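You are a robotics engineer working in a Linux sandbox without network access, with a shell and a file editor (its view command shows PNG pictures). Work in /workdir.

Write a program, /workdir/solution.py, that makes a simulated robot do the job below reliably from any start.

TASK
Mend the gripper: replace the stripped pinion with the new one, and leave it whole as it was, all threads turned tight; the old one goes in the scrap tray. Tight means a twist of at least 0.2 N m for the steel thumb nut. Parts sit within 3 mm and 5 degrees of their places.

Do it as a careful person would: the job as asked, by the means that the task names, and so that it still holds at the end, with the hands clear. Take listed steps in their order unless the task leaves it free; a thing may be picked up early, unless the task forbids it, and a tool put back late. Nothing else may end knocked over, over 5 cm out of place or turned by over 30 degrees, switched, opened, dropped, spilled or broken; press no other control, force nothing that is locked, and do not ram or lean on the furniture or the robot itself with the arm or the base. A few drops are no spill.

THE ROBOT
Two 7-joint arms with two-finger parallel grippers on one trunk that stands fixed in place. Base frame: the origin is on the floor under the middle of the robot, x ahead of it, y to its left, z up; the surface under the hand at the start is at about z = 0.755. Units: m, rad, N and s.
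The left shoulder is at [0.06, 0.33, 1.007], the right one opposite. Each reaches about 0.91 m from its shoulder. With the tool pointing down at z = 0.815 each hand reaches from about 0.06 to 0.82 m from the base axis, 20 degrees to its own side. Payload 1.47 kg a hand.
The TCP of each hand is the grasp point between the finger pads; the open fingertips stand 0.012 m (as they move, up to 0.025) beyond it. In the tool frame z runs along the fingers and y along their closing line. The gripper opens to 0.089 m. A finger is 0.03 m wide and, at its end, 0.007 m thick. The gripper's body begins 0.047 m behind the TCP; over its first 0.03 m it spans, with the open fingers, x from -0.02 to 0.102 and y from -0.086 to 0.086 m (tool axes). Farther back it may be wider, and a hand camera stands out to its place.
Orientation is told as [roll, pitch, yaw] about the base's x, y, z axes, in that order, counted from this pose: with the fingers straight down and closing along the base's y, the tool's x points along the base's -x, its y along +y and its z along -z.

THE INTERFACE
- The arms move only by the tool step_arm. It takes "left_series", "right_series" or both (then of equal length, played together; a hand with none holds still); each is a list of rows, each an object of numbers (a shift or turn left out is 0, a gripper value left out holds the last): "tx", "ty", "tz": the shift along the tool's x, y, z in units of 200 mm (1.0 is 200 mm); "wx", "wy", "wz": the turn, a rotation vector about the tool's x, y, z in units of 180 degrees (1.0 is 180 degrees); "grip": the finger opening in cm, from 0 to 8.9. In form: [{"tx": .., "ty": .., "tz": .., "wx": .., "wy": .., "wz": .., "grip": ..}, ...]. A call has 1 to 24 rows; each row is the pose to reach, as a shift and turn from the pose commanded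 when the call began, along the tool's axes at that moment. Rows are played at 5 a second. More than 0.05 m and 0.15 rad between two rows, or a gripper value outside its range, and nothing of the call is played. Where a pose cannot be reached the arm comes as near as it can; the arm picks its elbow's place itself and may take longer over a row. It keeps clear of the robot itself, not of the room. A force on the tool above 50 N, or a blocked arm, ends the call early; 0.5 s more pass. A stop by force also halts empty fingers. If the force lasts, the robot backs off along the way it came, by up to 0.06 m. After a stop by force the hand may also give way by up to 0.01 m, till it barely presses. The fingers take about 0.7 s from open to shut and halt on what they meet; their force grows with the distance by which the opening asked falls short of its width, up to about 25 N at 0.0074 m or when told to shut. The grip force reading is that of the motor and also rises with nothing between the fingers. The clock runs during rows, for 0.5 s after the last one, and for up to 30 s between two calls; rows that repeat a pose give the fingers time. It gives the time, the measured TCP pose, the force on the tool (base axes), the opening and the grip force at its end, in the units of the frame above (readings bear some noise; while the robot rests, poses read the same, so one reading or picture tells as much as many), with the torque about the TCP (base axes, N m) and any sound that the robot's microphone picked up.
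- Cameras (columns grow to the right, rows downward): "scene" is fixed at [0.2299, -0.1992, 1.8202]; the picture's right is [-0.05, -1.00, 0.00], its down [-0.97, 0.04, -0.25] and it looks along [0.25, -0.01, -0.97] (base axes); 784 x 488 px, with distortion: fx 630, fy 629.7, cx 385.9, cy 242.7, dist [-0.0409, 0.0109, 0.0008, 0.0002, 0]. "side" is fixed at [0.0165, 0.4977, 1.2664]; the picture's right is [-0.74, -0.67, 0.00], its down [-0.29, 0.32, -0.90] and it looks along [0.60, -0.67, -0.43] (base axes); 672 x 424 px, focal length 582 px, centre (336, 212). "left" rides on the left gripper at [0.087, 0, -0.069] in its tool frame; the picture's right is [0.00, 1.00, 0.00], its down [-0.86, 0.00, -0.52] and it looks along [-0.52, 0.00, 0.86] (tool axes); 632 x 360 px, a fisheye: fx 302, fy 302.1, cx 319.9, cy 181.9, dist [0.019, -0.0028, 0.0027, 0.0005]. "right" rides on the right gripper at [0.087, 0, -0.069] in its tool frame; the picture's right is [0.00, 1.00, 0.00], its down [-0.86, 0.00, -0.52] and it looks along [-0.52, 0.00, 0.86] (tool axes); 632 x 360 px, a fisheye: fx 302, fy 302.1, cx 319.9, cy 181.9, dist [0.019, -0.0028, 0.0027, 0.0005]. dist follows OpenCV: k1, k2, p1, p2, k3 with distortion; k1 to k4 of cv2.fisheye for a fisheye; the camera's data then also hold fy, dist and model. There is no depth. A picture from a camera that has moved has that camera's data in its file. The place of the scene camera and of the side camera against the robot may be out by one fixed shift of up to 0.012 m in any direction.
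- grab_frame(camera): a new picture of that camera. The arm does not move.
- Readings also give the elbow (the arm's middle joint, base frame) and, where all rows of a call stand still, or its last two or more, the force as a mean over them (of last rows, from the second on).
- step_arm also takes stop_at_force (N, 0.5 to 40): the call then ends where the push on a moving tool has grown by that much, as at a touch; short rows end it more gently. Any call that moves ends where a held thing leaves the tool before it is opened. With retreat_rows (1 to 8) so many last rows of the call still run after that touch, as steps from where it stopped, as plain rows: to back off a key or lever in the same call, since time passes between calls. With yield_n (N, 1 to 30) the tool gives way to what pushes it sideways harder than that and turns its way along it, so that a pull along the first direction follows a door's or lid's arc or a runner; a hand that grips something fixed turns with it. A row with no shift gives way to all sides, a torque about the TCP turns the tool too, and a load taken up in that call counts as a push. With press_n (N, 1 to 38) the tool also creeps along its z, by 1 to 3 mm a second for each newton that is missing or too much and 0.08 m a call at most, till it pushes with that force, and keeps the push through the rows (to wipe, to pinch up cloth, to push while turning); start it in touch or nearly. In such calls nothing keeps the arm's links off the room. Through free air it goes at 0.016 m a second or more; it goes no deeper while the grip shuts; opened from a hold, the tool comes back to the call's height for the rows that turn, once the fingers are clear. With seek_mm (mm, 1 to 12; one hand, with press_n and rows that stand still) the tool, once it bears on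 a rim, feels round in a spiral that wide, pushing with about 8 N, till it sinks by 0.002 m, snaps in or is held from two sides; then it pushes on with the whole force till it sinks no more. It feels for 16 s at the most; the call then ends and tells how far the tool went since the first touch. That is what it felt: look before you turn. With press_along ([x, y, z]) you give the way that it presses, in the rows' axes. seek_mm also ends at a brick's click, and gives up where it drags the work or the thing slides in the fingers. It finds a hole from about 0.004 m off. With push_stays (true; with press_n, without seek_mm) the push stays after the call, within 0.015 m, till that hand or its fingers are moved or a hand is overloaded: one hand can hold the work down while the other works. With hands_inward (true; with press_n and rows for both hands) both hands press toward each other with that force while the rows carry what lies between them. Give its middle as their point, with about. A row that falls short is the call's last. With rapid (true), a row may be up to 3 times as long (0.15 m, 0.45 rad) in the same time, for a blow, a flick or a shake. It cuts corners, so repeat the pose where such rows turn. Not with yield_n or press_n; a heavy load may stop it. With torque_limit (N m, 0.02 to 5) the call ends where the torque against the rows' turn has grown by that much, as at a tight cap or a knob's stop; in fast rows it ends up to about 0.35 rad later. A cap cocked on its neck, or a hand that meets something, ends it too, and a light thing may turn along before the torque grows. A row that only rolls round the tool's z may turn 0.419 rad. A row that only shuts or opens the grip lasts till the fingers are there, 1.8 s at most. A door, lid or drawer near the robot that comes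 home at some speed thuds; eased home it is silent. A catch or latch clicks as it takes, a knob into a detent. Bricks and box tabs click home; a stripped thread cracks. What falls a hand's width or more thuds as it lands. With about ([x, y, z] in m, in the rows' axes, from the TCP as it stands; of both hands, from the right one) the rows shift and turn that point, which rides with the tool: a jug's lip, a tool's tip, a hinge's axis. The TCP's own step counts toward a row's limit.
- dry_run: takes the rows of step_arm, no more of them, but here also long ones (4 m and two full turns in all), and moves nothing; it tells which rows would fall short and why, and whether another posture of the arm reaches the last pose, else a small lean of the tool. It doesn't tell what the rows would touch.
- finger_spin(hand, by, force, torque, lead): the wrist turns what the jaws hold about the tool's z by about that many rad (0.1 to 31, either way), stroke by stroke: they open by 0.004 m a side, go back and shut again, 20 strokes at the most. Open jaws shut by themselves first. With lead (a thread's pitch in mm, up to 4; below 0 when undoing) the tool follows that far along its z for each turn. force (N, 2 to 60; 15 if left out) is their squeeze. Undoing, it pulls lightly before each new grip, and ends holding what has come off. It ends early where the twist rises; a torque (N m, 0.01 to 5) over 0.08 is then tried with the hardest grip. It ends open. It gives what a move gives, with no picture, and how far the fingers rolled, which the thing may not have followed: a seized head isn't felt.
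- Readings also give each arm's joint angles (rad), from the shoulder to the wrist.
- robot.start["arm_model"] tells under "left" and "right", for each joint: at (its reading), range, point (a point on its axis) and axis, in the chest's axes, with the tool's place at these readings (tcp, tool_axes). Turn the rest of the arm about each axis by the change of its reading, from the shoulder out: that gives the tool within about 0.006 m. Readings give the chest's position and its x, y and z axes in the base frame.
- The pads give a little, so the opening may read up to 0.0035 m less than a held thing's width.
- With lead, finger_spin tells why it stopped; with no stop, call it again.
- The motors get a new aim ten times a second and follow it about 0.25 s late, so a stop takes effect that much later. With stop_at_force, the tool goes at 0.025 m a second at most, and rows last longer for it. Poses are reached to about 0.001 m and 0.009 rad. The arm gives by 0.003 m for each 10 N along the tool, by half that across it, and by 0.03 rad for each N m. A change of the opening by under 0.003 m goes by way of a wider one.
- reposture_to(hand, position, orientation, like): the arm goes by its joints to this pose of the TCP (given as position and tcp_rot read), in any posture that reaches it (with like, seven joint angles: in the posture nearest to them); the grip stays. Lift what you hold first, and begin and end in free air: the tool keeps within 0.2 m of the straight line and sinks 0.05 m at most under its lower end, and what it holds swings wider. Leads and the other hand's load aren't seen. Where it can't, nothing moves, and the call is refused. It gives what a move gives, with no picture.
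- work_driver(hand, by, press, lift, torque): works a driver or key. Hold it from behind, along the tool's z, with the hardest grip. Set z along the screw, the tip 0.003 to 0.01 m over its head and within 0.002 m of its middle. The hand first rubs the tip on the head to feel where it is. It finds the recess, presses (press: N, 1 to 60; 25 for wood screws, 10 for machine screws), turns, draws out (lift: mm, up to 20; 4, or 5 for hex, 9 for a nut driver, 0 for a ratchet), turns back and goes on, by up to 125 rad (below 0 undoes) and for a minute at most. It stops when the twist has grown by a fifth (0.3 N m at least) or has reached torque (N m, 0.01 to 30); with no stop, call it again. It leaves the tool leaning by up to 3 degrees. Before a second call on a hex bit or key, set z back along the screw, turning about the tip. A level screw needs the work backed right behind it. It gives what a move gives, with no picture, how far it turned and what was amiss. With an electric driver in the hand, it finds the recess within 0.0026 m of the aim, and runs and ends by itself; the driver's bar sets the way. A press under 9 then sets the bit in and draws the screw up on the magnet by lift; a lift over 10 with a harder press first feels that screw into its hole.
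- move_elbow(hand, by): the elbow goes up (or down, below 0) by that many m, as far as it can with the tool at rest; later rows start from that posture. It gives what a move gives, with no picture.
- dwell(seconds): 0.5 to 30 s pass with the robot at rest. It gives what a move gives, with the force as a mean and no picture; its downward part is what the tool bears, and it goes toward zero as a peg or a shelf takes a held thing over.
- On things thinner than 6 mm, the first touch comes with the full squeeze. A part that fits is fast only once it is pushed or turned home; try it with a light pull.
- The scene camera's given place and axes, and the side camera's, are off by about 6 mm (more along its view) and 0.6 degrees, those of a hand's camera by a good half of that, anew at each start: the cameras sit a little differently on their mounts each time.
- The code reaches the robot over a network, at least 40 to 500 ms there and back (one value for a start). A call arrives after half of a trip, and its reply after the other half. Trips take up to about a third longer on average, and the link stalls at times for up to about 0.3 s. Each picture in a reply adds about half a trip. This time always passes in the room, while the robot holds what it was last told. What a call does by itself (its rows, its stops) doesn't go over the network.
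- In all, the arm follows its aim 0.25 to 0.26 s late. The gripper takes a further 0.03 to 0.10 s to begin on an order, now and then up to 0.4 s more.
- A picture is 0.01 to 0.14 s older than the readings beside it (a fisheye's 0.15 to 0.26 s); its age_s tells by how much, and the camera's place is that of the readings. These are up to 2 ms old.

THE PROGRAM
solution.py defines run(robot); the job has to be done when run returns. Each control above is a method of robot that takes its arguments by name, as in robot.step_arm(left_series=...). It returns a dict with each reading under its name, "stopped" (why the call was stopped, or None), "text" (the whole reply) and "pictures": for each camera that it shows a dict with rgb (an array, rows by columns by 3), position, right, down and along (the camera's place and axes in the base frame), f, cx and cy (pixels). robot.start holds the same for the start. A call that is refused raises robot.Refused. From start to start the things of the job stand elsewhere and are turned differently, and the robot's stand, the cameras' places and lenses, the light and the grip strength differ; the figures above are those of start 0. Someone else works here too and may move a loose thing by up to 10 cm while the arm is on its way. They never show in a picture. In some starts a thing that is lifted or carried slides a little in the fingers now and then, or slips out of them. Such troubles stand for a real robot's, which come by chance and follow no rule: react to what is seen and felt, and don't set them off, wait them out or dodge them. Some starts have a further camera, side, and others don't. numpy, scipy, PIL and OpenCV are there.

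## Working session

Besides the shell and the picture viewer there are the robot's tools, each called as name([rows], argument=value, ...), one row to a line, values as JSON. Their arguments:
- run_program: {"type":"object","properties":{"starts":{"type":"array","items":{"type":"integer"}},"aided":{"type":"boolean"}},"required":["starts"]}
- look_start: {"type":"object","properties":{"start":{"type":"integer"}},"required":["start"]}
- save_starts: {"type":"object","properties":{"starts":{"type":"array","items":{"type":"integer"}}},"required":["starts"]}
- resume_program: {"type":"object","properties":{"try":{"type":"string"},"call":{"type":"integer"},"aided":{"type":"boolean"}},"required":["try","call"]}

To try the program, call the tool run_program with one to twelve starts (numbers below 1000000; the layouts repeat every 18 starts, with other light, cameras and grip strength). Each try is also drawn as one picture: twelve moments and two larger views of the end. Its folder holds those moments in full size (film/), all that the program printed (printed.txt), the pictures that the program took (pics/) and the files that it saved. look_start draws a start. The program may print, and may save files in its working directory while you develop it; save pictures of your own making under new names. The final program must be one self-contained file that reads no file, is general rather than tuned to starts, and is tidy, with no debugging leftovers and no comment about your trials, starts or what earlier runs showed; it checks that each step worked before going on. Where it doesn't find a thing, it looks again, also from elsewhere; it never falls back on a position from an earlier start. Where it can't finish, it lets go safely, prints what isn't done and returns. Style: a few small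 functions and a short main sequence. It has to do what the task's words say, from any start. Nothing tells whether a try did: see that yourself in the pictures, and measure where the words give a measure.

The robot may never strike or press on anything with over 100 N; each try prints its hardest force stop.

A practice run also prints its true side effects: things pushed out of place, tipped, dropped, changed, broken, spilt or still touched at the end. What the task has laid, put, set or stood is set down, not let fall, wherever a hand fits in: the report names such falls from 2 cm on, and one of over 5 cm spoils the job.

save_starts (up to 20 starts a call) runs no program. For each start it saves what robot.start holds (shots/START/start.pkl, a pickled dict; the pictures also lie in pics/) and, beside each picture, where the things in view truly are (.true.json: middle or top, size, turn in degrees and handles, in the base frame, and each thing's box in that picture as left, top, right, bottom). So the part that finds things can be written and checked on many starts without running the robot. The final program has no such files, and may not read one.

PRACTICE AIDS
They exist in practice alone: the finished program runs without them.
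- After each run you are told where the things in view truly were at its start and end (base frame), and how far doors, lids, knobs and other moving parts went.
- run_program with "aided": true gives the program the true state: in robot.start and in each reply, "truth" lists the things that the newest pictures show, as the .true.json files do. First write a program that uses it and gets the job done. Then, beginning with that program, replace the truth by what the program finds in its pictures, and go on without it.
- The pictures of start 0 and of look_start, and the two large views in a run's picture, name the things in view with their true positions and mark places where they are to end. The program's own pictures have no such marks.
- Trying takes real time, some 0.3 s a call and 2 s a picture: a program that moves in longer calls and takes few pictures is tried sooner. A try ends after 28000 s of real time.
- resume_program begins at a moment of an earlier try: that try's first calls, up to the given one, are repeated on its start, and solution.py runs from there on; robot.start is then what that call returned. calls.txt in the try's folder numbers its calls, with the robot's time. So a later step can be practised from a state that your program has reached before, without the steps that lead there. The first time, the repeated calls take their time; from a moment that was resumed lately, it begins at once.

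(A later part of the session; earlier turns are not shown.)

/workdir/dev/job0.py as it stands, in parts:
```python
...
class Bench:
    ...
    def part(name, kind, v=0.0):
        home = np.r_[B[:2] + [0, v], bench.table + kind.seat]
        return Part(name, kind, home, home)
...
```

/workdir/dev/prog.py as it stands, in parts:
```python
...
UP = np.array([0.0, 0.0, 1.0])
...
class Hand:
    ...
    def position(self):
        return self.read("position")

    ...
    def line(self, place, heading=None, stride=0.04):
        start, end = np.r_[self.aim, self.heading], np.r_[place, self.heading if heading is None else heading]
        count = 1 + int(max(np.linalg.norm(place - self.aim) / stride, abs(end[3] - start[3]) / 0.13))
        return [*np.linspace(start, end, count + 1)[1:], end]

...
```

```bash
cd /workdir; sed -n 1,480p dev/prog.py
```

```text
"""Mends the gripper on the bench: takes it apart, scraps the stripped pinion, and builds it up with the new one.

Lengths are in metres, angles in radians. A part's place is the middle of its underside.
A hand's heading is the direction from its fingers to its camera.
"""
from collections import namedtuple
from dataclasses import dataclass
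from functools import cached_property

import cv2
import numpy as np
from scipy import ndimage, optimize
from scipy.spatial import KDTree
from scipy.spatial.transform import Rotation

UP = np.array([0.0, 0.0, 1.0])
LEFT = np.pi / 2


class Trouble(Exception):
    """A step that did not work."""


def wrap(angle, period=2 * np.pi):
    return (angle + period / 2) % period - period / 2


def apart(first, second):
    """The distance between places, seen from above."""
    return np.linalg.norm(first[..., :2] - second[..., :2], axis=-1)


def grid(middle, cells, step):
    x, y = np.mgrid[-cells:cells + 1, -cells:cells + 1] * step
    return middle + np.dstack([x, y, 0 * x])


# The parts

Edge = namedtuple("Edge", "level points normals dark_inside")


def circle(level, radius, middle=0.0, dark_inside=False):
    normals = np.exp(2j * np.pi * np.arange(48) / 48)
    return Edge(level, middle + radius * normals, normals, dark_inside)


def polygon(level, corners, dark_inside=False):
    sides, count = np.roll(corners, -1) - corners, 2 + 64 // len(corners)
    points = corners[:, None] + np.outer(sides, np.arange(0.5, count) / count)
    return Edge(level, points.ravel(), np.repeat(-1j * sides / np.abs(sides), count), dark_inside)


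def rectangle(level, length, width, dark_inside=False):
    return polygon(level, (length * np.array([1, -1, -1, 1]) + 1j * width * np.array([1, 1, -1, -1])) / 2, dark_inside)


def teeth(level, count, root, tip):
    return polygon(level, np.outer(np.exp(2j * np.pi * np.arange(count) / count), [np.conj(root), tip, root]).ravel())


@dataclass(eq=False)
class Kind:
    size: tuple      # length, width and height
    grip: float      # width between the fingers
    hold: float      # height of the TCP over the underside
    seat: float      # height over the table when it is fitted
    entry: float     # height over the table of the tip of its shaft or stud
    symmetry: float  # the turn after which it looks the same; 0 if it is round
    clear: float     # the score of a clear sighting
    edges: list      # what is seen from above; the first two also show between the fingers


STUD, PITCH, THREAD = 0.052, 0.001, 0.006
NUT = Kind((0.026, 0.026, 0.014), 0.0258, 0.028, 0.107, 0.120, 0, 0.75,
           [circle(0.014, 0.0033, dark_inside=True), circle(0.014, 0.0129)])
BRIDGE = Kind((0.132, 0.028, 0.009), 0.0278, 0.0268, 0.098, 0.120, np.pi, 0.5,
              [circle(0.009, 0.0046), rectangle(0.009, 0.132, 0.028),
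               circle(0.009, 0.0036, STUD), circle(0.009, 0.0036, -STUD)])
SLEEVE = Kind((0.0165, 0.0165, 0.013), 0.0165, 0.0272, 0.084, 0.107, 0, 0.75,
              [circle(0.013, 0.0044, dark_inside=True), circle(0.013, 0.00835)])
PINION = Kind((0.036, 0.036, 0.024), 0.0195, 0.038, 0.060, 0.107, np.pi / 2, 0.55,
              [rectangle(0.024, 0.0086, 0.0086, dark_inside=True), circle(0.024, 0.0088),
               teeth(0.010, 16, 0.0135 + 0.0022j, 0.018)])
TRAY, TRAY_FLOOR = (0.13, 0.11, 0.028), 0.004
# The gripper's housing, studs, jaws, flange and base plate: how far behind the shaft, and the size.
BODY = [(0, (0.136, 0.094, 0.072)), (0, (0.124, 0.028, 0.122)), (-0.079, (0.084, 0.077, 0.075)),
        (0.056, (0.074, 0.031, 0.078)), (0.017, (0.174, 0.128, 0.008))]


@dataclass(eq=False)
class Part:
    name: str
    kind: Kind
    home: np.ndarray
    place: np.ndarray
    yaw: float
    where: str = "seat"         # "seat", "table" or "hand"
    offset: np.ndarray = None   # its place in the tool's axes while it is held
    turn: float = 0.0           # its yaw against the hand's heading while it is held


# Seeing

Sighting = namedtuple("Sighting", "place yaw score")


def best(sightings):
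    return max(sightings, key=lambda seen: seen.score)


class View:
    """A picture and its camera; `mount` corrects the camera's given place and axes."""

    def __init__(self, picture, mount=(0.0,) * 6):
        given = np.column_stack([picture[axis] for axis in ("right", "down", "along")])
        self.picture = picture
        self.position = picture["position"] + given @ mount[:3]
        self.axes = given @ Rotation.from_rotvec(mount[3:]).as_matrix()

    def project(self, points):
        lens = self.picture
        x, y, z = np.moveaxis((points - self.position) @ self.axes, -1, 0)
        k = lens.get("dist", np.zeros(5))
        if lens.get("model") == "fisheye":
            angle = np.arctan2(np.hypot(x, y), z)
            spot = (x + 1j * y) / (np.hypot(x, y) + 1e-12) * angle * np.polyval([*k[3::-1], 1], angle ** 2)
        else:
            spot = (x + 1j * y) / np.maximum(z, 1e-3)
            spot = spot * np.polyval([k[1], k[0], 1], np.abs(spot) ** 2)
        return np.stack([lens["cx"] + lens["f"] * spot.real, lens["cy"] + lens.get("fy", lens["f"]) * spot.imag], -1)

    @cached_property
    def colours(self):
        """The picture in log colours, with the usual grey at 0."""
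        colours = np.log(self.picture["rgb"].astype(np.float32) + 12)
        return colours - np.median(colours[colours.mean(-1) >= colours.mean()], axis=0)

    def plan(self, middle, cells, step):
        """The level plane through `middle` as seen from above: rows along x, columns along y."""
        spots = self.project(grid(middle, cells, step)).astype(np.float32)
        return cv2.remap(self.colours, spots, None, cv2.INTER_CUBIC, borderValue=(-2, -2, -2))


def blue(plan):
    return np.clip((plan[..., 2] - plan[..., 0] - 0.1) / 0.2, 0, 1)


def orange(plan):
    return np.clip((plan[..., 0] - plan[..., 2] - 0.8) / 0.3, 0, 1)


def correlate(image, kernel):
    return cv2.filter2D(image.astype(np.float32), -1, kernel.astype(np.float32), borderType=cv2.BORDER_CONSTANT)


def outside(offsets, yaw, size):
    """How far offsets from the middle of a rectangle lie outside it."""
    turned = offsets @ [1, 1j, 0] * np.exp(-1j * yaw)
    return np.maximum(np.abs(turned.real) - size[0] / 2, np.abs(turned.imag) - size[1] / 2)


def find_patch(view, colour, size, near, reach, step=0.003):
    """The rectangle that is best filled with a colour, with none of it in a band around."""
    cells, top = int((reach + size[0]) / step), near + size[2] * UP
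    filled, places = colour(view.plan(top, cells, step)), grid(near, cells, step)

    def at_yaw(yaw):
        distance = outside(grid(0, int(0.9 * size[0] / step), step), yaw, size)
        inner, band = distance < 0, (distance > 0.004) & (distance < 0.016)
        scores = correlate(filled, inner / inner.sum() - band / band.sum()) * (apart(places, near) < reach)
        return Sighting(places[scores > scores.max() - 0.003].mean(0), yaw, scores.max())

    return best(map(at_yaw, np.radians(np.arange(0, 180, 5))))


def slope_field(plan, step):
    """Slopes of the red light as complex numbers, scaled so that faint and strong edges count alike."""
    along_x, along_y = np.gradient(ndimage.gaussian_filter(plan[..., 0], 0.0004 / step), 1000 * step)
    slope = along_x + 1j * along_y
    return slope / np.sqrt(ndimage.gaussian_filter(np.abs(slope) ** 2, 0.001 / step) + 0.03 ** 2)


def agreement(field, edge, yaw, step):
    """For each cell, how well the slopes around it follow an edge."""
    points, normals = np.exp(1j * yaw) * edge.points / step, np.exp(1j * yaw) * edge.normals
    if not edge.dark_inside:
        field, normals = field ** 2, normals ** 2
    half = int(np.abs(points).max()) + 2
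    cells = np.arange(-half, half + 1)[:, None]
    kernel = np.maximum(1 - np.abs(cells - points.real), 0) * normals @ np.maximum(1 - np.abs(cells - points.imag), 0).T
    return (correlate(field.real, kernel.real) + correlate(field.imag, kernel.imag)) / len(points)


def find_edges(view, edges, near, reach, yaws=(0.0,), allowed=None):
    """Where, within reach and at about one of the yaws, the picture best shows these edges."""
    step = 0.0005 if reach < 0.03 else 0.001
    cells = int((reach + max(np.abs(edge.points).max() for edge in edges)) / step) + 6
    fields = {level: slope_field(view.plan(near + level * UP, cells, step), step) for level in {e.level for e in edges}}
    places = grid(near, cells, step)
    possible = (apart(places, near) <= reach) & (allowed(places) if allowed else True)
    scores = np.array([sum(agreement(fields[edge.level], edge, yaw, step) for edge in edges) for yaw in yaws])
    index, row, column = np.unravel_index(np.where(possible, scores, -9).argmax(), scores.shape)
    units = np.array([1, 1, 0.03 if len(yaws) > 1 else 0])

    def misfit(change):
        x, y, yaw = [row, column, yaws[index]] + units * change
        total = 0
        for edge in edges:
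            points, normals = x + 1j * y + np.exp(1j * yaw) * edge.points / step, np.exp(1j * yaw) * edge.normals
            across = ndimage.map_coordinates(fields[edge.level], [points.real, points.imag], order=1) / normals
            total -= (across if edge.dark_inside else across ** 2).real.mean()
        return total / len(edges)

    options = {"initial_simplex": np.eye(4, 3, -1), "xatol": 0.03}
    fit = optimize.minimize(misfit, np.zeros(3), method="Nelder-Mead", options=options)
    return Sighting(places[row, column] + step * fit.x * [1, 1, 0], yaws[index] + units[2] * fit.x[2], -fit.fun)


def find_height(view, edges, foot, heights, yaws):
    """Find edges that are known to lie straight above or below `foot`."""
    seen = best(find_edges(view, edges, foot + height * UP, 0.002, yaws) for height in heights)
    ray = seen.place + edges[0].level * UP - view.position
    return seen._replace(place=seen.place + ray * ((foot - seen.place)[:2] @ ray[:2]) / (ray[:2] @ ray[:2]))


MAP_CELLS, MAP_STEP = 110, 0.004


def grow(mask, by):
    return ndimage.distance_transform_edt(~mask) * MAP_STEP <= by


def bare_table(view, middle):
    """The cells of the map that show wide, plain and grey ground coming close to its middle."""
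    plan = view.plan(middle, MAP_CELLS, MAP_STEP)
    slope = np.linalg.norm([ndimage.gaussian_gradient_magnitude(plan[..., k], 0.8) for k in range(3)], axis=0)
    marked = (slope > 0.043) | (plan.mean(-1) < -1) | (np.ptp(plan, axis=-1) > 0.4)
    areas, _ = ndimage.label(~grow(marked, 0.018))
    close = np.unique(areas[apart(grid(middle, MAP_CELLS, MAP_STEP), middle) < 0.19])
    return grow(np.isin(areas, [k for k in close if k and np.sum(areas == k) * MAP_STEP ** 2 > 0.005]), 0.022)


# Moving

WRIST_RANGE, REACH = np.radians(158), 0.672


def tool_axes(heading):
    """The axes of a tool that points down."""
    return Rotation.from_euler("ZX", [heading, np.pi]).as_matrix()


class Hand:
    """One arm, with its fingers pointing down."""

    def __init__(self, robot, side):
        self.robot, self.side, self.sign = robot, side, 1 if side == "left" else -1
        self.shoulder = np.add(robot.start["arm_model"][side]["point"][0], robot.start["chest position"])
        self.mount = np.zeros(6)
        self.adopt(robot.start)

    def read(self, name):
        return np.array(self.reading[f"{self.side}_{name}"], float)

    @property
    def position(self):
        return self.read("position")

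    @property
    def axes(self):
        return Rotation.from_euler("xyz", self.read("tcp_rot")).as_matrix() @ tool_axes(np.pi)

    def azimuth(self, place):
        return np.arctan2(place[1] - self.shoulder[1], place[0] - self.shoulder[0])

    def within_reach(self, place, reach=REACH):
        """The nearest place that is neither too far from the shoulder nor too close to it."""
        distance = apart(place, self.shoulder)
        return place + (place - self.shoulder) * [1, 1, 0] * (np.clip(distance, 0.26, reach) / distance - 1)

    def view(self):
        return View(self.robot.grab_frame(camera=self.side)["pictures"][self.side], self.mount)

    def adopt(self, reading):
        """Take the measured pose as the one that the next rows count from."""
        self.reading = reading
        self.aim, self.aim_axes = self.position, self.axes
        rough = self.azimuth(self.aim) + self.sign * self.read("joint angles")[6]
        self.heading = rough + wrap(np.arctan2(self.aim_axes[0, 1], -self.aim_axes[1, 1]) - rough)

    def step(self, rows, **options):
        self.reading = self.robot.step_arm(**{f"{self.side}_series": rows}, **options)
        return self.reading["stopped"] or ""

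    def play(self, poses, grip=None, **options):
        """Go through poses (x, y, z, heading); tells whether nothing stopped the hand."""
        for first in range(0, len(poses), 22):
            rows = []
            for pose in poses[first:first + 22]:
                shift = self.aim_axes.T @ (pose[:3] - self.aim) / 0.2
                turn = Rotation.from_matrix(self.aim_axes.T @ tool_axes(pose[3])).as_rotvec() / np.pi
                rows.append(dict(zip(("tx", "ty", "tz", "wx", "wy", "wz"), [*shift.tolist(), *turn.tolist()])))
            if grip is not None:
                rows[0]["grip"] = 100 * grip
            stopped = self.step(rows, **options)
            if "row's line" in stopped:
                self.aim = self.aim + (self.position - self.aim) * UP
            elif stopped or "press_n" in options:
                self.adopt(self.reading)
            else:
                self.aim, self.heading, self.aim_axes = pose[:3], pose[3], tool_axes(pose[3])
            if stopped:
                return False
        return True

    def line(self, place, heading=None, stride=0.04):
        start, end = np.r_[self.aim, self.heading], np.r_[place, self.heading if heading is None else heading]
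        count = 1 + int(max(np.linalg.norm(place - self.aim) / stride, abs(end[3] - start[3]) / 0.13))
        return [*np.linspace(start, end, count + 1)[1:], end]

    def move(self, place, heading=None, grip=None):
        if not self.play(self.line(place, heading), grip):
            raise Trouble(f"the {self.side} hand was {self.reading['stopped']}")
        if np.linalg.norm(self.position - place) > 0.015:
            self.adopt(self.reading)
            raise Trouble(f"the {self.side} hand fell short")

    def settle(self, place, heading=None):
        """Move, and take out the play of the joints."""
        self.move(place, heading)
        for _ in range(6):
            error = place - self.position
            if np.linalg.norm(error * [1, 1, 0.6]) < 0.0007:
                break
            self.move(self.aim + 0.7 * error)

    def feel(self, height, force, stride=0.004):
        """Go straight up or down to a height; tells whether something stopped the hand on the way."""
        return not self.play(self.line(self.aim + (height - self.position[2]) * UP, stride=stride), stop_at_force=force)

    def grip(self, opening):
        self.step([{"grip": 100 * opening}])

    def roll(self, angle, grip, pitch=0.0, stride=0.39, **options):
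        """Set the grip, then turn the heading, following a thread; tells whether nothing stopped the hand."""
        rise, shares = pitch * angle / (2 * np.pi), np.linspace(0, 1, 2 + int(abs(angle) / stride))[1:]
        rows = [{"wz": float(-angle * share / np.pi), "tz": float(-rise * share / 0.2)} for share in shares]
        if self.step([{"grip": 100 * grip}, *rows], **options):
            self.adopt(self.reading)
            return False
        self.aim, self.heading = self.aim + rise * UP, self.heading + angle
        self.aim_axes = self.aim_axes @ Rotation.from_euler("z", -angle).as_matrix()
        return True

    def swing(self, place, heading):
        """Go by the joints, through free air, to a posture with the elbow up."""
        azimuth = self.azimuth(place)
        like = np.array([-self.sign * azimuth, 0.3, 0, 1.6, 0, 1.3, self.sign * (heading - azimuth)])
        self.adopt(self.robot.reposture_to(hand=self.side, position=place.tolist(), like=like.tolist(),
                                           orientation=[0, 0, float(wrap(heading - np.pi))]))

    def park(self):
        self.swing(self.shoulder + [0.24, self.sign * 0.22, 0.143], self.sign * 1.5)


# The work place

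TRAVEL, OVERVIEW = 0.178, 0.285  # heights of the TCP over the table
GAP = 0.013                      # by how much the open fingers are wider than a part


def block(place, yaw, size):
    """Points that fill a box."""
    along, across, up = np.meshgrid(*(np.linspace(0, side, 2 + int(side / 0.004)) for side in size))
    level = (along - size[0] / 2 + 1j * (across - size[1] / 2)).ravel() * np.exp(1j * yaw)
    return place + np.column_stack([level.real, level.imag, up.ravel()])


def hand_points(opening):
    """Points on the fingers, and under the palm and the camera, in the tool's axes."""
    fingers = [(x, side * (opening / 2 + y), z) for x in (-0.015, 0, 0.015) for side in (-1, 1)
               for y, z in ((0, 0.0246), (0.008, 0.0246), (0.014, 0), (0.028, -0.02))]
    palm, camera = block(-0.047 * UP, 0, (0.07, 0.14, 0)), block(np.array([0.07, 0, -0.047]), 0, (0.07, 0.05, 0))
    return np.vstack([fingers, palm, camera])


class Bench:
    """The hands, and what is known of the things on the table."""

    def __init__(self, robot):
        self.robot = robot
        self.hands = [Hand(robot, "left"), Hand(robot, "right")]  # the one nearer to the gripper comes first
        self.hand = None                                          # the one that is over the table
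        self.origin = np.array([0.45, 0.0, 0.755])                # the point of the table under the shaft
        self.yaw = LEFT                                           # the way of the bridge
        self.tray = self.bare = self.headroom = None
        self.parts = []

    def at(self, behind, left, up=0.0):
        level = (left - 1j * behind) * np.exp(1j * self.yaw)
        return self.origin + [level.real, level.imag, up]

    def over(self, place, up):
        return np.r_[place[:2], self.origin[2] + up]

    def in_tray(self, places):
        return outside(places - self.tray.place, self.tray.yaw, TRAY) < -0.003

    def obstacles(self, but=None):
        """The points of the gripper, the tray's walls and the loose parts."""
        tray = block(self.tray.place, self.tray.yaw, TRAY)
        body = [block(self.at(behind, 0), self.yaw, size) for behind, size in BODY]
        loose = [block(p.place, p.yaw, p.kind.size) for p in self.parts if p.where == "table" and p is not but]
        return KDTree(np.vstack([tray[~self.in_tray(tray)], *body, *loose]))

    def touches(self, part):
        return self.obstacles(but=part).query(block(part.place, part.yaw, part.kind.size))[0].min() < 0.003

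    def from_tall(self, places):
        """How far places are from the ground that tall things stand on; below 0 on it."""
        cells = np.moveaxis((places - self.origin)[..., :2], -1, 0) / MAP_STEP + MAP_CELLS
        return ndimage.map_coordinates(self.headroom, cells, order=1, mode="nearest")

    def clearance(self, obstacles, part, place, heading):
        """The room that the open hand has around a part."""
        points = place + part.kind.hold * UP + hand_points(part.kind.grip + GAP) @ tool_axes(heading).T
        return min(obstacles.query(points)[0].min(), self.from_tall(points).min() + 0.02)

    def best_heading(self, part):
        """The heading that gives the hand the most room at a loose part."""
        turns = np.arange(-24, 25)
        headings = part.yaw + np.pi * turns if part.kind is BRIDGE else np.radians(15) * turns
        headings = headings[np.abs(headings - self.hand.azimuth(part.place)) < WRIST_RANGE]
        obstacles = self.obstacles(but=part)
        return max(headings, key=lambda heading: min(self.clearance(obstacles, part, part.place, heading), 0.025)
                   - 0.002 * abs(heading - LEFT))

    def free_spot(self, part, hands):
        """A bare spot near the gripper, away from other things and the table's front, in easy reach of the hands."""
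        spots, obstacles = grid(self.origin, MAP_CELLS, MAP_STEP), self.obstacles(but=part)
        room = ndimage.distance_transform_edt(self.bare) * MAP_STEP
        room = np.minimum(room, obstacles.query(spots, distance_upper_bound=0.07)[0])
        length, width = part.kind.size[:2]
        room = ndimage.minimum_filter1d(room, 1 + int((length - width) / MAP_STEP), axis=1) - width / 2
        cost = apart(spots, self.origin) - 8 * np.minimum(room, 0.045)
        cost += 4 * np.maximum(self.origin[0] - 0.12 - spots[..., 0], 0)
        for hand in hands:
            cost += 3 * np.maximum(np.abs(apart(spots, hand.shoulder) - 0.46) - 0.13, 0)
        for spot in spots[room > 0.02][np.argsort(cost[room > 0.02])][::3]:
            if all(apart(spot, hand.within_reach(spot)) < 0.001 for hand in hands) and \
                    self.clearance(obstacles, part, spot, LEFT) > 0.02:
                return spot
        raise Trouble(f"there is no free spot for the {part.name}")


def rise(bench):
    if bench.hand.aim[2] < bench.origin[2] + TRAVEL - 0.002:
        bench.hand.move(bench.over(bench.hand.aim, TRAVEL))


def travel(bench, place, heading, grip=None, height=TRAVEL):
    """Go up, then across to above a place, or as near to it as the arm and the wrist allow."""
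    hand = bench.hand
    goal = hand.within_reach(bench.over(place, height), REACH if height <= TRAVEL else 0.64)
    rise(bench)
    hand.move(goal, min(heading, hand.azimuth(goal) + WRIST_RANGE), grip)


def use(bench, hand):
    """Park the hand that is over the table, and bring another one there."""
    if hand is not bench.hand:
        if bench.hand:
            travel(bench, bench.at(-0.14, 0), LEFT, height=OVERVIEW)
            bench.hand.park()
        bench.hand = hand
        hand.swing(hand.within_reach(bench.at(-0.14, 0, OVERVIEW), 0.64), LEFT)


# Getting to know the work place
```

```bash
cd /workdir; sed -n 480,910p dev/prog.py
```

```text
# Getting to know the work place

BRIDGE_MIDDLE = (0.085, *BRIDGE.size[1:])  # what shows of it between the nuts
# Where to look from: how far behind the shaft, how far to its left, the height and the heading in degrees.
OVERVIEWS = [(-0.12, -0.2, OVERVIEW, 90), (-0.14, 0, OVERVIEW, 100), (-0.04, 0.26, OVERVIEW, 90),
             (-0.06, 0.12, 0.25, 180), (0, 0, 0.245, 20)]
CLOSE_VIEWS = [(-0.02, 0, TRAVEL, 20), (0, -0.01, TRAVEL, 75), (0, 0, TRAVEL, 180)]


def views_from(bench, lookouts):
    for behind, left, height, heading in lookouts:
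        travel(bench, bench.at(behind, left), np.radians(heading), height=height)
        yield bench.hand.view()


def first_views(bench):
    """The pictures of the start, then new ones with the arms out of the way."""
    pictures = bench.robot.start["pictures"]
    yield from (View(pictures[camera]) for camera in ("scene", "left", "right") if camera in pictures)
    for hand in bench.hands:
        hand.park()
    bench.hand = None
    yield from (View(bench.robot.grab_frame(camera=camera)["pictures"][camera]) for camera in pictures)


def find_gripper(bench):
    """Bring the nearer hand to the blue bridge, and make sure of it by the two nuts."""
    middle = bench.origin + BRIDGE.seat * UP
    for view in first_views(bench):
        seen = find_patch(view, blue, BRIDGE_MIDDLE, middle, 0.45)
        if seen.score < 0.6:
            continue
        bench.origin, bench.yaw = bench.over(seen.place, 0), LEFT
        bench.hands.sort(key=lambda hand: apart(hand.shoulder, seen.place))
        if not bench.hand:
            bench.hands[1].park()
        use(bench, bench.hands[0])
        view, = views_from(bench, OVERVIEWS[1:2])
        seen = find_patch(view, blue, BRIDGE_MIDDLE, seen.place, 0.06)
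        bench.origin, bench.yaw = bench.over(seen.place, 0), seen.yaw
        left, right = (find_edges(view, NUT.edges, bench.at(0, side, NUT.seat), 0.02) for side in (STUD, -STUD))
        if min(left.score, right.score) > 0.5 and abs(apart(left.place, right.place) - 2 * STUD) < 0.008:
            bench.origin = bench.over((left.place + right.place) / 2, 0)
            bench.yaw = np.arctan2(*(left.place - right.place)[1::-1])
            return
    raise Trouble("the gripper is not to be seen")


def measure_table(bench):
    """Feel the height of the bridge with shut fingers."""
    hand, touching = bench.hand, BRIDGE.seat + BRIDGE.size[2] + 0.0244
    travel(bench, bench.at(0, 0.02), bench.yaw, grip=0)
    hand.grip(0)
    if not hand.feel(bench.origin[2] + touching - 0.02, force=2, stride=0.002):
        raise Trouble("the bridge is not where it was seen")
    bench.origin[2] = hand.position[2] - touching
    rise(bench)


def calibrate(bench, pictures):
    """Fit the camera's mount and the gripper's pose to the nuts in pictures taken from all sides."""
    def adopt(values):
        bench.hand.mount, bench.origin[:2], bench.yaw = values[:6], values[6:8], values[8]

    def residuals(values):
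        adopt(values)
        errors = [View(picture, values[:6]).project(bench.at(0, side, NUT.seat) + top) - spot for picture, side, spot in marks]
        return np.r_[2 * np.ravel(errors), values[:3] / 0.003, values[3:6] / 0.006]

    top = NUT.size[2] * UP
    for reach in (0.016, 0.008, 0.004):
        marks = []
        for picture in pictures:
            view = View(picture, bench.hand.mount)
            for side in (STUD, -STUD):
                seen = find_edges(view, NUT.edges, bench.at(0, side, NUT.seat), reach)
                if seen.score > NUT.clear:
                    marks.append((picture, side, view.project(seen.place + top)))
        start = np.r_[bench.hand.mount, bench.origin[:2], bench.yaw]
        adopt(optimize.least_squares(residuals, start, loss="soft_l1", x_scale=0.003).x)
    if len(marks) < 6:
        raise Trouble("the nuts are not seen well enough to measure the gripper")


def find_tray(bench, views, near, reach, least):
    seen = best(find_patch(view, orange, TRAY, near, reach, 0.004) for view in views)
    if seen.score > least:
        bench.tray = seen
    return seen.score > least


def map_table(bench, views):
    """Map the bare table; any wide thing on it that is not known counts as tall."""
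    bench.bare = np.any([bare_table(view, bench.origin) for view in views], axis=0)
    spots = grid(bench.origin, MAP_CELLS, MAP_STEP)
    known = bench.in_tray(spots) | np.isfinite(bench.obstacles().query(spots, distance_upper_bound=0.01)[0])
    behind_the_front = np.maximum.accumulate(bench.bare, axis=0)
    tall = grow(~grow(bench.bare | known | ~behind_the_front, 0.045), 0.045)
    bench.headroom = (ndimage.distance_transform_edt(~tall) - ndimage.distance_transform_edt(tall)) * MAP_STEP


def survey(bench):
    """Find the gripper, the tray, the free table and the new pinion."""
    find_gripper(bench)
    pictures = [view.picture for view in views_from(bench, OVERVIEWS + CLOSE_VIEWS)]
    calibrate(bench, pictures)
    measure_table(bench)
    calibrate(bench, pictures)
    views = [View(picture, bench.hand.mount) for picture in pictures]
    if not find_tray(bench, views, bench.origin, 0.4, 0.6) and \
            not find_tray(bench, views_from(bench, OVERVIEWS), bench.origin, 0.4, 0.4):
        raise Trouble("the scrap tray is not to be seen")
    map_table(bench, views)
    for name, kind, side in (("left nut", NUT, STUD), ("right nut", NUT, -STUD), ("bridge", BRIDGE, 0),
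                             ("sleeve", SLEEVE, 0), ("stripped pinion", PINION, 0), ("new pinion", PINION, 0)):
        bench.parts.append(Part(name, kind, bench.at(0, side, kind.seat), bench.at(0, side), bench.yaw))
    bench.parts[-1].where = "table"
    if not search(bench, bench.parts[-1], views) and not search(bench, bench.parts[-1], views_from(bench, OVERVIEWS)):
        raise Trouble("the new pinion is not to be seen")


# Finding a part

def likely_yaws(part):
    if part.kind is PINION:
        return np.radians(np.arange(0, 90, 7.5))
    return part.yaw + np.radians(np.arange(-6, 7, 2)) if part.kind is BRIDGE else [0.0]


def look(bench, part, view, near, reach):
    """Look for a loose part, where nothing else is known to be."""
    obstacles, kind = bench.obstacles(but=part), part.kind
    yaws = likely_yaws(part)
    if kind is BRIDGE:
        patch = find_patch(view, blue, kind.size, near, reach)
        if patch.score < 0.4:
            return patch._replace(score=0)
        near, reach, yaws = patch.place, 0.012, yaws + wrap(patch.yaw - part.yaw, np.pi)

    def allowed(places):
        taken = np.isfinite(obstacles.query(bench.origin * UP + places * [1, 1, 0] + 0.013 * UP, distance_upper_bound=0.004)[0])
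        return ~taken & (bench.from_tall(places) > -0.01)

    return find_edges(view, kind.edges, near, reach, yaws, allowed)


def accept(bench, part, seen):
    """Take a sighting of a loose part for true if it is clear."""
    if seen.score > part.kind.clear:
        part.place, part.yaw = bench.over(seen.place, TRAY_FLOOR * bench.in_tray(seen.place)), seen.yaw
    return seen.score > part.kind.clear


def search(bench, part, views):
    return accept(bench, part, best(look(bench, part, view, bench.origin, 0.4) for view in views))


def find_loose(bench, part):
    """Bring the hand over a loose part, which may have moved since it was last seen."""
    for _ in range(4):
        expected = part.place
        travel(bench, expected, bench.best_heading(part), part.kind.grip + GAP)
        if not accept(bench, part, look(bench, part, bench.hand.view(), expected, 0.14)) and \
                not search(bench, part, views_from(bench, OVERVIEWS)):
            break
        if apart(part.place, expected) < 0.01:
            return
    raise Trouble(f"the {part.name} is not to be seen")


def find_seated(bench, part):
    """Look for a part on its shaft or stud; tells whether it is there."""
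    kind = part.kind
    travel(bench, part.home, bench.yaw, kind.grip + GAP)
    view, part.yaw = bench.hand.view(), bench.yaw
    if kind is BRIDGE and find_patch(view, blue, kind.size, part.home, 0.02).score < 0.4:
        return False
    seen = find_height(view, kind.edges, part.home, np.arange(0, kind.entry - kind.seat + 0.002, 0.003), likely_yaws(part))
    if seen.score > kind.clear:
        height = seen.place[2] - part.home[2]
        part.place, part.yaw = part.home + height * (height > 0.004) * UP, seen.yaw
    return seen.score > kind.clear


# Handling a part

def holds(hand, part):
    return abs(hand.read("gripper_width") - part.kind.grip) < 0.0022


def check_held(hand, part):
    if not holds(hand, part):
        raise Trouble(f"the {part.name} is not in the fingers")


def reach_for(bench, part, heading):
    """Put the open fingers round a part."""
    hand, goal = bench.hand, part.place + part.kind.hold * UP
    hand.settle(goal + (part.kind.size[2] + 0.003) * UP, heading)
    if hand.feel(goal[2], force=5):
        raise Trouble(f"the fingers met something at the {part.name}")
    hand.settle(goal)


def close_on(hand, part):
    hand.grip(part.kind.grip - 0.004)
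    check_held(hand, part)
    part.offset, part.turn = hand.axes.T @ (part.place - hand.position), part.yaw - hand.heading


def lift(bench, part):
    free = bench.origin[2] + part.kind.entry + 0.004 if part.where == "seat" else part.place[2] + 0.008
    if bench.hand.feel(free + part.kind.hold, force=9):
        raise Trouble(f"the {part.name} did not come up with the hand")
    part.where = "hand"
    rise(bench)
    check_held(bench.hand, part)


def hand_over(bench, part):
    """Let the other hand bring a part within reach of both."""
    spot = bench.free_spot(part, bench.hands)
    if apart(part.place, bench.hands[1].within_reach(part.place)) > 0.001:
        raise Trouble(f"the {part.name} is out of reach")
    use(bench, bench.hands[1])
    heading = bench.best_heading(part)
    travel(bench, part.place, heading, part.kind.grip + GAP)
    reach_for(bench, part, heading)
    close_on(bench.hand, part)
    lift(bench, part)
    set_down(bench, part, spot)
    use(bench, bench.hands[0])


def approach_loose(bench, part):
    """Find a loose part and look at it closely; gives the heading to take it with."""
    find_loose(bench, part)
    if apart(part.place, bench.hand.within_reach(part.place)) > 0.001:
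        hand_over(bench, part)
        find_loose(bench, part)
    heading = bench.best_heading(part)
    travel(bench, part.place, heading)
    bench.hand.move(part.place + (part.kind.hold + 0.045) * UP)
    if not accept(bench, part, look(bench, part, bench.hand.view(), part.place, 0.01)):
        raise Trouble(f"the {part.name} is no longer there")
    return heading


def take(bench, part):
    """Take a part from its seat, or else from wherever it lies, and see how it sits in the fingers."""
    use(bench, bench.hands[0])
    hand = bench.hand
    if part.where == "seat" and not find_seated(bench, part):
        part.where, part.place = "table", bench.over(part.place, 0)
    reach_for(bench, part, bench.yaw if part.where == "seat" else approach_loose(bench, part))
    if part.where == "seat" and part.kind is NUT:
        unscrew(bench, part)
    close_on(hand, part)
    seen = find_edges(hand.view(), part.kind.edges[:2], part.place, 0.005, [part.yaw])
    if seen.score > 0.5:
        part.offset = hand.axes.T @ (seen.place - hand.position)
    leaning = part.where == "table" and bench.touches(part)
    lift(bench, part)
    if leaning:
        raise Trouble(f"the {part.name} lay against something and has to be set down flat")


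def set_down(bench, part, spot):
    hand, level = bench.hand, spot[2] + part.kind.hold
    travel(bench, spot, LEFT)
    hand.move(np.r_[spot[:2], level + 0.025])
    touched = hand.feel(level - 0.008, force=3, stride=0.003)
    check_held(hand, part)
    bench.bare &= apart(grid(bench.origin, MAP_CELLS, MAP_STEP), spot) > 0.01
    if not touched or hand.position[2] > level + 0.008:
        raise Trouble(f"the {part.name} did not come to stand")
    hand.grip(part.kind.grip + GAP)
    part.where, part.place, part.yaw = "table", spot, LEFT
    rise(bench)


def lay_aside(bench, part):
    set_down(bench, part, bench.free_spot(part, [bench.hand]))


def scrap(bench, part):
    hand = bench.hand
    for _ in range(3):
        expected = bench.tray.place
        travel(bench, expected, LEFT)
        if not find_tray(bench, [hand.view()], expected, 0.14, 0.2) and \
                not find_tray(bench, views_from(bench, OVERVIEWS), bench.origin, 0.4, 0.4):
            raise Trouble("the scrap tray is not to be seen")
        if apart(bench.tray.place, expected) < 0.01:
            break
    spot = hand.within_reach(bench.tray.place)
    if apart(spot, bench.tray.place) > 0.035:
        raise Trouble("the scrap tray is out of reach")
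    set_down(bench, part, spot + TRAY_FLOOR * UP)
    view = hand.view()
    if not (find_tray(bench, [view], spot, 0.14, 0.4) and accept(bench, part, look(bench, part, view, part.place, 0.02))
            and bench.in_tray(part.place)):
        raise Trouble(f"the {part.name} is not seen in the tray")


def turn_nut(bench, nut, angle, **options):
    """Turn a nut stroke by stroke, undoing above 0, and end open; gives how far it went until the twist stopped it."""
    hand, turned = bench.hand, 0.0
    low, high = np.radians(18), min(np.radians(198), hand.azimuth(nut.home) + WRIST_RANGE)
    start, end = (low, high) if angle > 0 else (high, low)
    while turned < abs(angle):
        before = hand.heading
        stopped = not hand.roll(end - before, 0, PITCH, **options)
        turned += abs(hand.heading - before)
        check_held(hand, nut)
        hand.roll(start - hand.heading, NUT.grip + 0.008)
        if stopped:
            return turned
    return np.inf


def unscrew(bench, nut):
    free = nut.home + THREAD * UP
    turn_nut(bench, nut, 2 * np.pi * (min(THREAD, max(free[2] - nut.place[2], 0) + PITCH) / PITCH + 0.3))
    nut.place = free
    bench.hand.settle(free + NUT.hold * UP)


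def screw_tight(bench, nut):
    """Run a nut down, then turn it slowly past the twist that counts as tight."""
    hand = bench.hand
    turns = turn_nut(bench, nut, -2 * np.pi * (THREAD / PITCH + 3), torque_limit=0.15) / (2 * np.pi)
    if not THREAD / PITCH - 1.5 < turns < np.inf:
        raise Trouble(f"the {nut.name} does not run down its thread")
    for _ in range(3):
        hand.settle(nut.home + NUT.hold * UP)
        hand.grip(0)
        tight = not hand.roll(-0.9, 0, stride=0.04, torque_limit=0.24)
        check_held(hand, nut)
        if tight:
            hand.roll(-0.4, 0, stride=0.04)
            return
        hand.roll(0.9, NUT.grip + 0.008)
    print(f"The {nut.name} is down, but the fingers slip on it before it is surely tight.")


def press_home(hand, part, level):
    """Lower a part onto its shaft or stud, feeling for the hole and wiggling it where it sticks."""
    kind = part.kind
    hand.feel(level - 0.004, force=6)
    for _ in range(4):
        short = hand.position[2] - level
        if short < 0.002 or not holds(hand, part):
            break
        if short > kind.entry - kind.seat - (THREAD if kind is NUT else 0) - 0.006:
            hand.play([np.r_[hand.aim, hand.heading]] * 2, press_n=10, seek_mm=5)
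        else:
            sway = np.radians(8 if kind is PINION else 2.5) * np.sin(np.linspace(0, 2 * np.pi, 21)[1:])
            hand.play([np.r_[hand.aim, hand.heading + turn] for turn in sway], press_n=8)
    check_held(hand, part)
    if hand.position[2] > level + 0.002:
        raise Trouble(f"the {part.name} does not go home")


def fit(bench, part):
    hand, kind = bench.hand, part.kind
    heading = bench.yaw - wrap(part.turn, kind.symmetry) if kind.symmetry else bench.yaw
    if heading > hand.azimuth(part.home) + WRIST_RANGE - 0.15:
        heading -= kind.symmetry
    travel(bench, part.home, heading)
    seen = find_height(hand.view(), kind.edges[:2], hand.position + hand.axes @ part.offset,
                       (0, -0.003, -0.006), [hand.heading + part.turn])
    if seen.score < 0.6:
        raise Trouble(f"the {part.name} sits askew in the fingers")
    offset = hand.axes.T @ (seen.place - hand.position)
    hand.settle(bench.over(part.home, kind.entry + 0.004) - tool_axes(hand.heading) @ offset)
    hand.grip(0)
    press_home(hand, part, part.home[2] + offset[2] + (THREAD if kind is NUT else 0))
    part.where = "seat"
    if kind is NUT:
        screw_tight(bench, part)
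    hand.grip(kind.grip + GAP - 0.003)
    if not find_seated(bench, part) or part.place[2] > part.home[2]:
        raise Trouble(f"the {part.name} is not seen on its seat")


def let_go(bench, part):
    """Free the hand after a trouble: lay aside what it still carries, or note where that was lost."""
    hand = bench.hand
    hand.adopt(bench.robot.dwell(seconds=1))
    if part.where == "hand":
        if holds(hand, part) and not hand.feel(bench.origin[2] + TRAVEL, force=15):
            return lay_aside(bench, part)
        part.where, part.place = "seat", bench.over(hand.position, 0)
    hand.grip(part.kind.grip + GAP)
    rise(bench)


def transfer(bench, part, put):
    """Take a part and put it somewhere, starting afresh after a trouble."""
    for attempt in range(7):
        try:
            if attempt:
                let_go(bench, part)
            take(bench, part)
            return put(bench, part)
        except (Trouble, bench.robot.Refused) as trouble:
            print(f"Starting afresh, as {trouble}.")
    let_go(bench, part)
    raise Trouble(f"the {part.name} could not be moved")


def run(robot):
    bench, steps = Bench(robot), None
    try:
        survey(bench)
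        left, right, bridge, sleeve, old, new = bench.parts
        steps = [(part, lay_aside) for part in (left, right, bridge, sleeve)] + [(old, scrap)]
        steps += [(part, fit) for part in (new, sleeve, bridge, right, left)]
        while steps:
            transfer(bench, *steps[0])
            steps.pop(0)
        travel(bench, bench.at(-0.1, 0), LEFT, height=OVERVIEW)
        print("All steps are done.")
    except (Trouble, robot.Refused) as trouble:
        undone = "everything" if steps is None else ", ".join(f"{put.__name__} the {part.name}" for part, put in steps)
        print(f"Stopped, as {trouble}. Not done: {undone or 'drawing the hand back'}.")
```

```bash
cd /workdir; sed -n 1,90p dev/job0.py; cat dev/show.py dev/calls.py dev/events.py dev/data.py; ls runs | tail -30; df -h . | tail -1
```

```text
import pickle
from dataclasses import dataclass

@dataclass(frozen=True)
class Kind:
    width: float
    height: float
    radius: float
    hold: float
    seat: float
    entry: float
    period: float

NUT = Kind(0.0258, 0.014, 0.013, 0.028, 0.107, 0.120, 0)
BRIDGE = Kind(0.0278, 0.009, 0.066, 0.0268, 0.098, 0.120, np.pi)
SLEEVE = Kind(0.0165, 0.013, 0.008, 0.0272, 0.084, 0.107, 0)
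PINION = Kind(0.0195, 0.024, 0.018, 0.038, 0.060, 0.107, np.pi / 2)
STUD = 0.052
TRAVEL = 0.178
REACH = 0.672
GAP = 0.013
FRAME = [((-0.047, -0.068, 0), (0.047, 0.068, 0.072)), ((-0.016, -0.068, 0), (0.016, 0.068, 0.122)),
         ((-0.117, -0.042, 0), (-0.04, 0.042, 0.075)), ((0.04, -0.037, 0), (0.071, 0.037, 0.078)),
         ((-0.047, -0.087, 0), (0.081, 0.087, 0.008))]

@dataclass(eq=False)
class Part:
    name: str
    kind: Kind
    home: np.ndarray
    place: np.ndarray
    yaw: float = np.pi / 2

LOG = []
def note(*a):
    with open('notes.txt', 'a') as f: print(*a, file=f)

class Spy:
    def __init__(s, robot):
        s.r = robot; s.start = robot.start; s.Refused = robot.Refused; s.known = {}; s.last = robot.start
    def __getattr__(s, name):
        def call(**kw):
            r = getattr(s.r, name)(**kw)
            if name != 'grab_frame': s.last = r
            side = 'left' if 'left_series' in kw or kw.get('hand') == 'left' or kw.get('camera') == 'left' else 'right'
            if r.get('stopped'): note('   STOP', s.last['t'], r['stopped'][:70])
            p = np.array(s.last[side + '_position']); nuts = 0
            line = []
            for o in r.get('truth', []):
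                if 'centre' not in o or o['name'] in ('gripper leaflet', 'milk jug'): continue
                c = np.array(o['centre'])
                line.append((o['name'], *np.round(c, 4).tolist(), o.get('yaw'), o.get('tilt')))
            CALLS.append((name, side, {k: v for k, v in kw.items() if not k.endswith('series')}, s.last['t'], p, s.last[side + '_tcp_rot'], s.last[side + '_gripper_width'], s.last[side + '_contact_force'], r.get('stopped'), line, s.last[side+'_elbow']))
            AIMS.append({k: v for k, v in kw.items() if k.endswith('series')})
            return r
        return call
CALLS = []; AIMS = []

def snap(hand, tag, **more):
    r = hand.robot.grab_frame(camera=hand.side)
    pic = dict(r['pictures'][hand.side], tag=tag, p=hand.position, R=hand.axes, w=hand.width, truth=r.get('truth'), side=hand.side, call=len(CALLS), **more)
    LOG.append(pic)
    return pic

def locate(bench, part, near, radius, tag):
    pic = snap(bench.hand, tag, part=part.name, near=np.array(near))
    best = None
    for o in pic['truth']:
        if o['name'] == part.name:
            c = np.array(o['centre'], float)
            if any(q is not part and q.name == part.name and np.linalg.norm((q.place - c)[:2]) < 0.008 for q in bench.parts): continue
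            d = np.linalg.norm((c - near)[:2])
            if d < radius and (best is None or d < best[0]): best = d, c, o
    if best is None:
        note('  look', tag, part.name, 'not seen'); return None
    d, c, o = best
    place = c - part.kind.height / 2 * UP
    note('  look', tag, part.name, 'off', np.round(1000 * (place - near), 1).tolist(), 'yaw', o['yaw'], 'tilt', o.get('tilt'))
    pic['true'] = o
    return place, np.radians(o['yaw']), o.get('tilt') or 0

class Bench:
    pass

def hand_points(opening):
    fingers = [(x, s * (opening / 2 + y), z) for x in (-0.015, 0, 0.015) for s in (-1, 1)
               for y, z in ((0, 0.0246), (0.008, 0.0246), (0.014, 0), (0.028, -0.02))]
    body = [(x, y, z) for x in np.linspace(-0.025, 0.105, 7) for y in np.linspace(-0.07, 0.07, 7) for z in (-0.047, -0.09, -0.14, -0.2)]
    return np.array(fingers + body)

import sys; sys.path.insert(0,'/workdir/dev')
from data import *; from mont import mont
import cv2
run=sys.argv[1]; tags=sys.argv[2].split(','); cols=int(sys.argv[3]); sc=float(sys.argv[4])
ims=[]
for r,L in runs((run,)).items():
    for i,l in enumerate(L):
        if l['tag'] in tags or l['tag']+':'+str(l.get('part')) in tags or str(i) in tags:
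            im=l['rgb'].copy(); cv2.putText(im,f"{r[-7:]} {i} {l['tag']} {l.get('part','')}",(4,16),0,0.55,(255,255,0),2); ims.append(im)
print(len(ims)); mont(ims,cols,'view/a.png',sc)
import pickle,sys,numpy as np
def show(run,t0,t1,name):
    LOG,C=pickle.load(open(f'/workdir/runs/{run}/log.pkl','rb'))
    for k,(n,side,kw,t,p,rot,w,F,stop,line,elb) in enumerate(C):
        if t0<=t<=t1:
            print(k,n[:4],t,np.round(p,4).tolist(),np.round(rot,3).tolist(),w,F,{a:b for a,b in kw.items() if a!='camera'},(stop or '')[15:60],[l[1:] for l in line if l[0]==name])
if __name__=='__main__': show(sys.argv[1],float(sys.argv[2]),float(sys.argv[3]),sys.argv[4])
import pickle,sys,glob,numpy as np
from scipy.spatial.transform import Rotation as R
HOLD={'steel thumb nut':.021,'bearing bridge':.0223,'bronze sleeve':.0207,'pinion':.026,'stripped pinion':.026}
def events(d):
    LOG,C=pickle.load(open(d+'/log.pkl','rb'))
    print('==',d)
    last={}; held=None
    for k,(n,side,kw,t,p,rot,w,F,stop,line,elb) in enumerate(C):
        cur={}
        for l in line:
            if l[0] in HOLD or l[0]=='scrap tray':
                cur.setdefault(l[0],[]).append(l)
        for name,ls in cur.items():
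            for l in ls:
                c=np.array(l[1:4]); prev=last.get(name,[])
                if not prev: continue
                q=min(prev,key=lambda x:np.linalg.norm(np.array(x[0][1:4])-c)); pc=np.array(q[0][1:4]); pp=q[1]
                near=np.linalg.norm(c-p+[0,0,HOLD.get(name,0)])<0.02; pnear=np.linalg.norm(pc-pp+[0,0,HOLD.get(name,0)])<0.02
                if near and pnear and w>0.01:
                    a=R.from_euler('xyz',rot).inv().apply(c-p); b=R.from_euler('xyz',q[2]).inv().apply(pc-pp)
                    if abs(w-q[3])<0.001 and np.linalg.norm(p-pp)>0.004 and np.linalg.norm(c-pc)>0.003 and (np.linalg.norm(a-b)>0.0025 or abs((l[5] or 0)-(q[0][5] or 0))>2):
                        print(f'  {k} t{t} SLIDE {name} {np.round(1000*(a-b),1)} tilt {q[0][5]}->{l[5]} {kw}')
                elif np.linalg.norm(c-pc)>0.006 and len(prev)>=len(ls) and not near:
                    print(f'  {k} t{t} {"DROP" if pnear else "MOVED"} {name} {pc}->{c} yaw {q[0][4]}->{l[4]} tilt {l[5]} hand {np.round(pp,3)}->{np.round(p,3)} w {w} {(stop or "")[:50]}')
        for name,ls in cur.items():
            old=[x for x in last.get(name,[])]
            new=[(l,p,rot,w) for l in ls]
            if name=='steel thumb nut' and len(new)==1 and len(old)==2:
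                new.append(max(old,key=lambda x:np.linalg.norm(np.array(x[0][1:4])-np.array(new[0][0][1:4]))))
            last[name]=new
for d in sorted(glob.glob(f'/workdir/runs/{sys.argv[1]}*')):
    try: events(d)
    except FileNotFoundError: pass
import pickle,glob,numpy as np
def runs(pat=('016_start36','017_*')):
    out={}
    for p in pat:
        for d in sorted(glob.glob('/workdir/runs/'+p)):
            try: out[d.split('/')[-1]]=pickle.load(open(d+'/log.pkl','rb'))[0]
            except FileNotFoundError: pass
    return out
H={'steel thumb nut':.014,'bearing bridge':.009,'bronze sleeve':.013,'pinion':.024,'stripped pinion':.024}
015_start0
015_start19
015_start20
015_start21
015_start22
015_start24
015_start25
015_start27
016_start36
016_start39
016_start41
017_start37
017_start38
017_start39
017_start41
017_start43
017_start44
017_start46
017_start47
017_start48
017_start50
017_start52
017_start53
018_start46
019_start46
020_start46
021_start46
022_start46
023_start46
024_start46
/dev/vda        252G  2.6G   79G   4% /
```

```bash
cd /workdir; cat > dev/spy.py <<'EOF'


# ---- dev only ----
import pickle, time, traceback
LOG, CALLS, AIMS, DEPTH = [], [], [], [0]
STATE = {'t': 0}
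def note(*a):
    with open('notes.txt', 'a') as f: print(f"[{len(CALLS):4d} {STATE['t']:6.1f}]" + '  ' * DEPTH[0], *a, file=f)

class Spy:
    def __init__(s, robot):
        s.r = robot; s.start = robot.start; s.Refused = robot.Refused; s.last = robot.start
    def __getattr__(s, name):
        def call(**kw):
            try:
                r = getattr(s.r, name)(**kw)
            except s.Refused as e:
                note('REFUSED', name, str(e)[:200]); raise
            if name != 'grab_frame': s.last = r; STATE['t'] = r['t']
            side = 'left' if 'left_series' in kw or kw.get('hand') == 'left' or kw.get('camera') == 'left' else 'right'
            if name == 'dwell' and STATE.get('bench') and STATE['bench'].hand: side = STATE['bench'].hand.side
            p = np.array(s.last[side + '_position']); line = []
            if r.get('stopped'): note('STOP', np.round(p, 4).tolist(), r['stopped'][:110])
            if r.get('sound'): note('SOUND', r['sound'])
            for o in r.get('truth', []):
                if 'centre' not in o or o['name'] in ('gripper leaflet', 'milk jug'): continue
                line.append((o['name'], *np.round(o['centre'], 4).tolist(), o.get('yaw'), o.get('tilt')))
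            if line: STATE['truth'] = line
            if name == 'grab_frame':
                LOG.append(dict(r['pictures'][kw['camera']], tag=STATE.get('tag'), part=STATE.get('part'), p=p, rot=s.last[side + '_tcp_rot'], truth=r.get('truth'), side=kw['camera'], call=len(CALLS)))
                note('PIC', len(LOG) - 1)
            CALLS.append((name, side, {k: v for k, v in kw.items() if not k.endswith('series')}, s.last['t'], p, s.last[side + '_tcp_rot'], s.last[side + '_gripper_width'], s.last[side + '_contact_force'], r.get('stopped'), line, s.last[side + '_elbow']))
            AIMS.append(({k: v for k, v in kw.items() if k.endswith('series')}, r.get('text'), s.last[side + '_joint angles']))
            return r
        return call

def brief(v):
    if isinstance(v, Sighting): return f'<{np.round(v.place, 4).tolist()} yaw {np.degrees(v.yaw):.1f} s {v.score:.2f}>'
    if isinstance(v, Part): return f'{v.name}({v.where} {np.round(v.place, 4).tolist()} {np.degrees(v.yaw):.0f})'
    if isinstance(v, np.ndarray) and v.size <= 6: return str(np.round(v, 4).tolist())
    if isinstance(v, (float, np.floating)): return f'{v:.4f}'
    if isinstance(v, (bool, np.bool_, int, str)) or v is None: return str(v)
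    if isinstance(v, Hand): return v.side
    return getattr(v, '__name__', '')

TRUE = {'left nut': 'steel thumb nut', 'right nut': 'steel thumb nut', 'bridge': 'bearing bridge', 'sleeve': 'bronze sleeve', 'new pinion': 'pinion', 'stripped pinion': 'stripped pinion'}
def truth_of(part):
    c = [l for l in STATE.get('truth', []) if l[0] == TRUE[part.name]]
    if not c: return ''
    l = min(c, key=lambda l: np.linalg.norm(np.array(l[1:3]) - part.place[:2]))
    return f'TRUE off {np.round(1000 * (np.array(l[1:4]) - part.kind.size[2] / 2 * UP - part.place), 1).tolist()} yaw {l[4]} tilt {l[5]}'

def trace(owner, name, enter=True, only_top=False):
    f = owner[name] if isinstance(owner, dict) else getattr(owner, name)
    def g(*a, **k):
        if only_top and STATE.get('quiet'): return f(*a, **k)
        for x in a:
            if isinstance(x, Bench): STATE['bench'] = x
            if isinstance(x, Part): STATE['part'] = x.name
        args = ' '.join(filter(None, map(brief, a)))
        if enter: note('>', name, args); DEPTH[0] += 1; old = STATE.get('tag'); STATE['tag'] = name
        if only_top: STATE['quiet'] = True
        t0 = time.process_time()
        try:
            r = f(*a, **k)
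        except Trouble as e:
            note('TROUBLE', name, e); raise
        finally:
            if only_top: STATE['quiet'] = False
            if enter: DEPTH[0] -= 1; STATE['tag'] = old
        more = ''
        if name in ('accept', 'find_seated', 'set_down'): more = brief(a[1]) + ' ' + truth_of(a[1])
        if name == 'calibrate': more = f'mount {np.round(1000 * a[0].hand.mount, 1).tolist()} origin {brief(a[0].origin)} yaw {np.degrees(a[0].yaw):.2f}'
        if name in ('take', 'fit'): more = f'offset {brief(a[1].offset)} turn {np.degrees(a[1].turn):.1f}'
        if name == 'settle': more = f'err {np.round(1000 * (a[0].position - a[1]), 1).tolist()}'
        if name == 'press_home': more = f'short {1000 * (a[0].position[2] - a[2]):.1f}'
        if r is not None or more: note('<' if enter else '=', name, brief(r), more, f'cpu {time.process_time() - t0:.1f}' if time.process_time() - t0 > 1 else '')
        return r
    g.__name__ = name
    if isinstance(owner, dict): owner[name] = g
    else: setattr(owner, name, g)

for n in 'survey find_gripper measure_table search find_loose find_seated reach_for lift hand_over approach_loose take set_down lay_aside scrap turn_nut unscrew screw_tight press_home fit let_go transfer use'.split():
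    if n in globals(): trace(globals(), n)
for n in 'calibrate find_tray accept'.split(): trace(globals(), n, False)
for n in 'look find_height find_edges find_patch'.split(): trace(globals(), n, False, True)
for n in 'best_heading free_spot'.split(): trace(Bench, n, False)
trace(Hand, 'settle', False)

real_run = run
def run(robot):
    try:
        real_run(Spy(robot))
    except BaseException:
        note(traceback.format_exc()); raise
    finally:
        pickle.dump((LOG, CALLS), open('log.pkl', 'wb'))
        b = STATE.get('bench')
        pickle.dump((AIMS, b and dict(origin=b.origin, yaw=b.yaw, bare=b.bare, headroom=b.headroom, tray=b.tray and tuple(b.tray), mounts={h.side: h.mount for h in b.hands})), open('more.pkl', 'wb'))
EOF
cat dev/prog.py dev/spy.py > solution.py; python -c "import solution"; sed -n 90,400p dev/job0.py | grep -n "sound\|SOUND" ; python - <<'EOF'
import pickle
s=pickle.load(open('/workdir/shots/0/start.pkl','rb')); print(s.keys())
EOF
```

```text
dict_keys(['stopped', 'text', 't', 'left_position', 'left_tcp_rot', 'left_contact_force', 'left_moment', 'left_gripper_width', 'left_gripper_force', 'left_joint angles', 'left_elbow', 'right_position', 'right_tcp_rot', 'right_contact_force', 'right_moment', 'right_gripper_width', 'right_gripper_force', 'right_joint angles', 'right_elbow', 'chest position', 'chest axes', 'pictures', 'arm_model'])
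```

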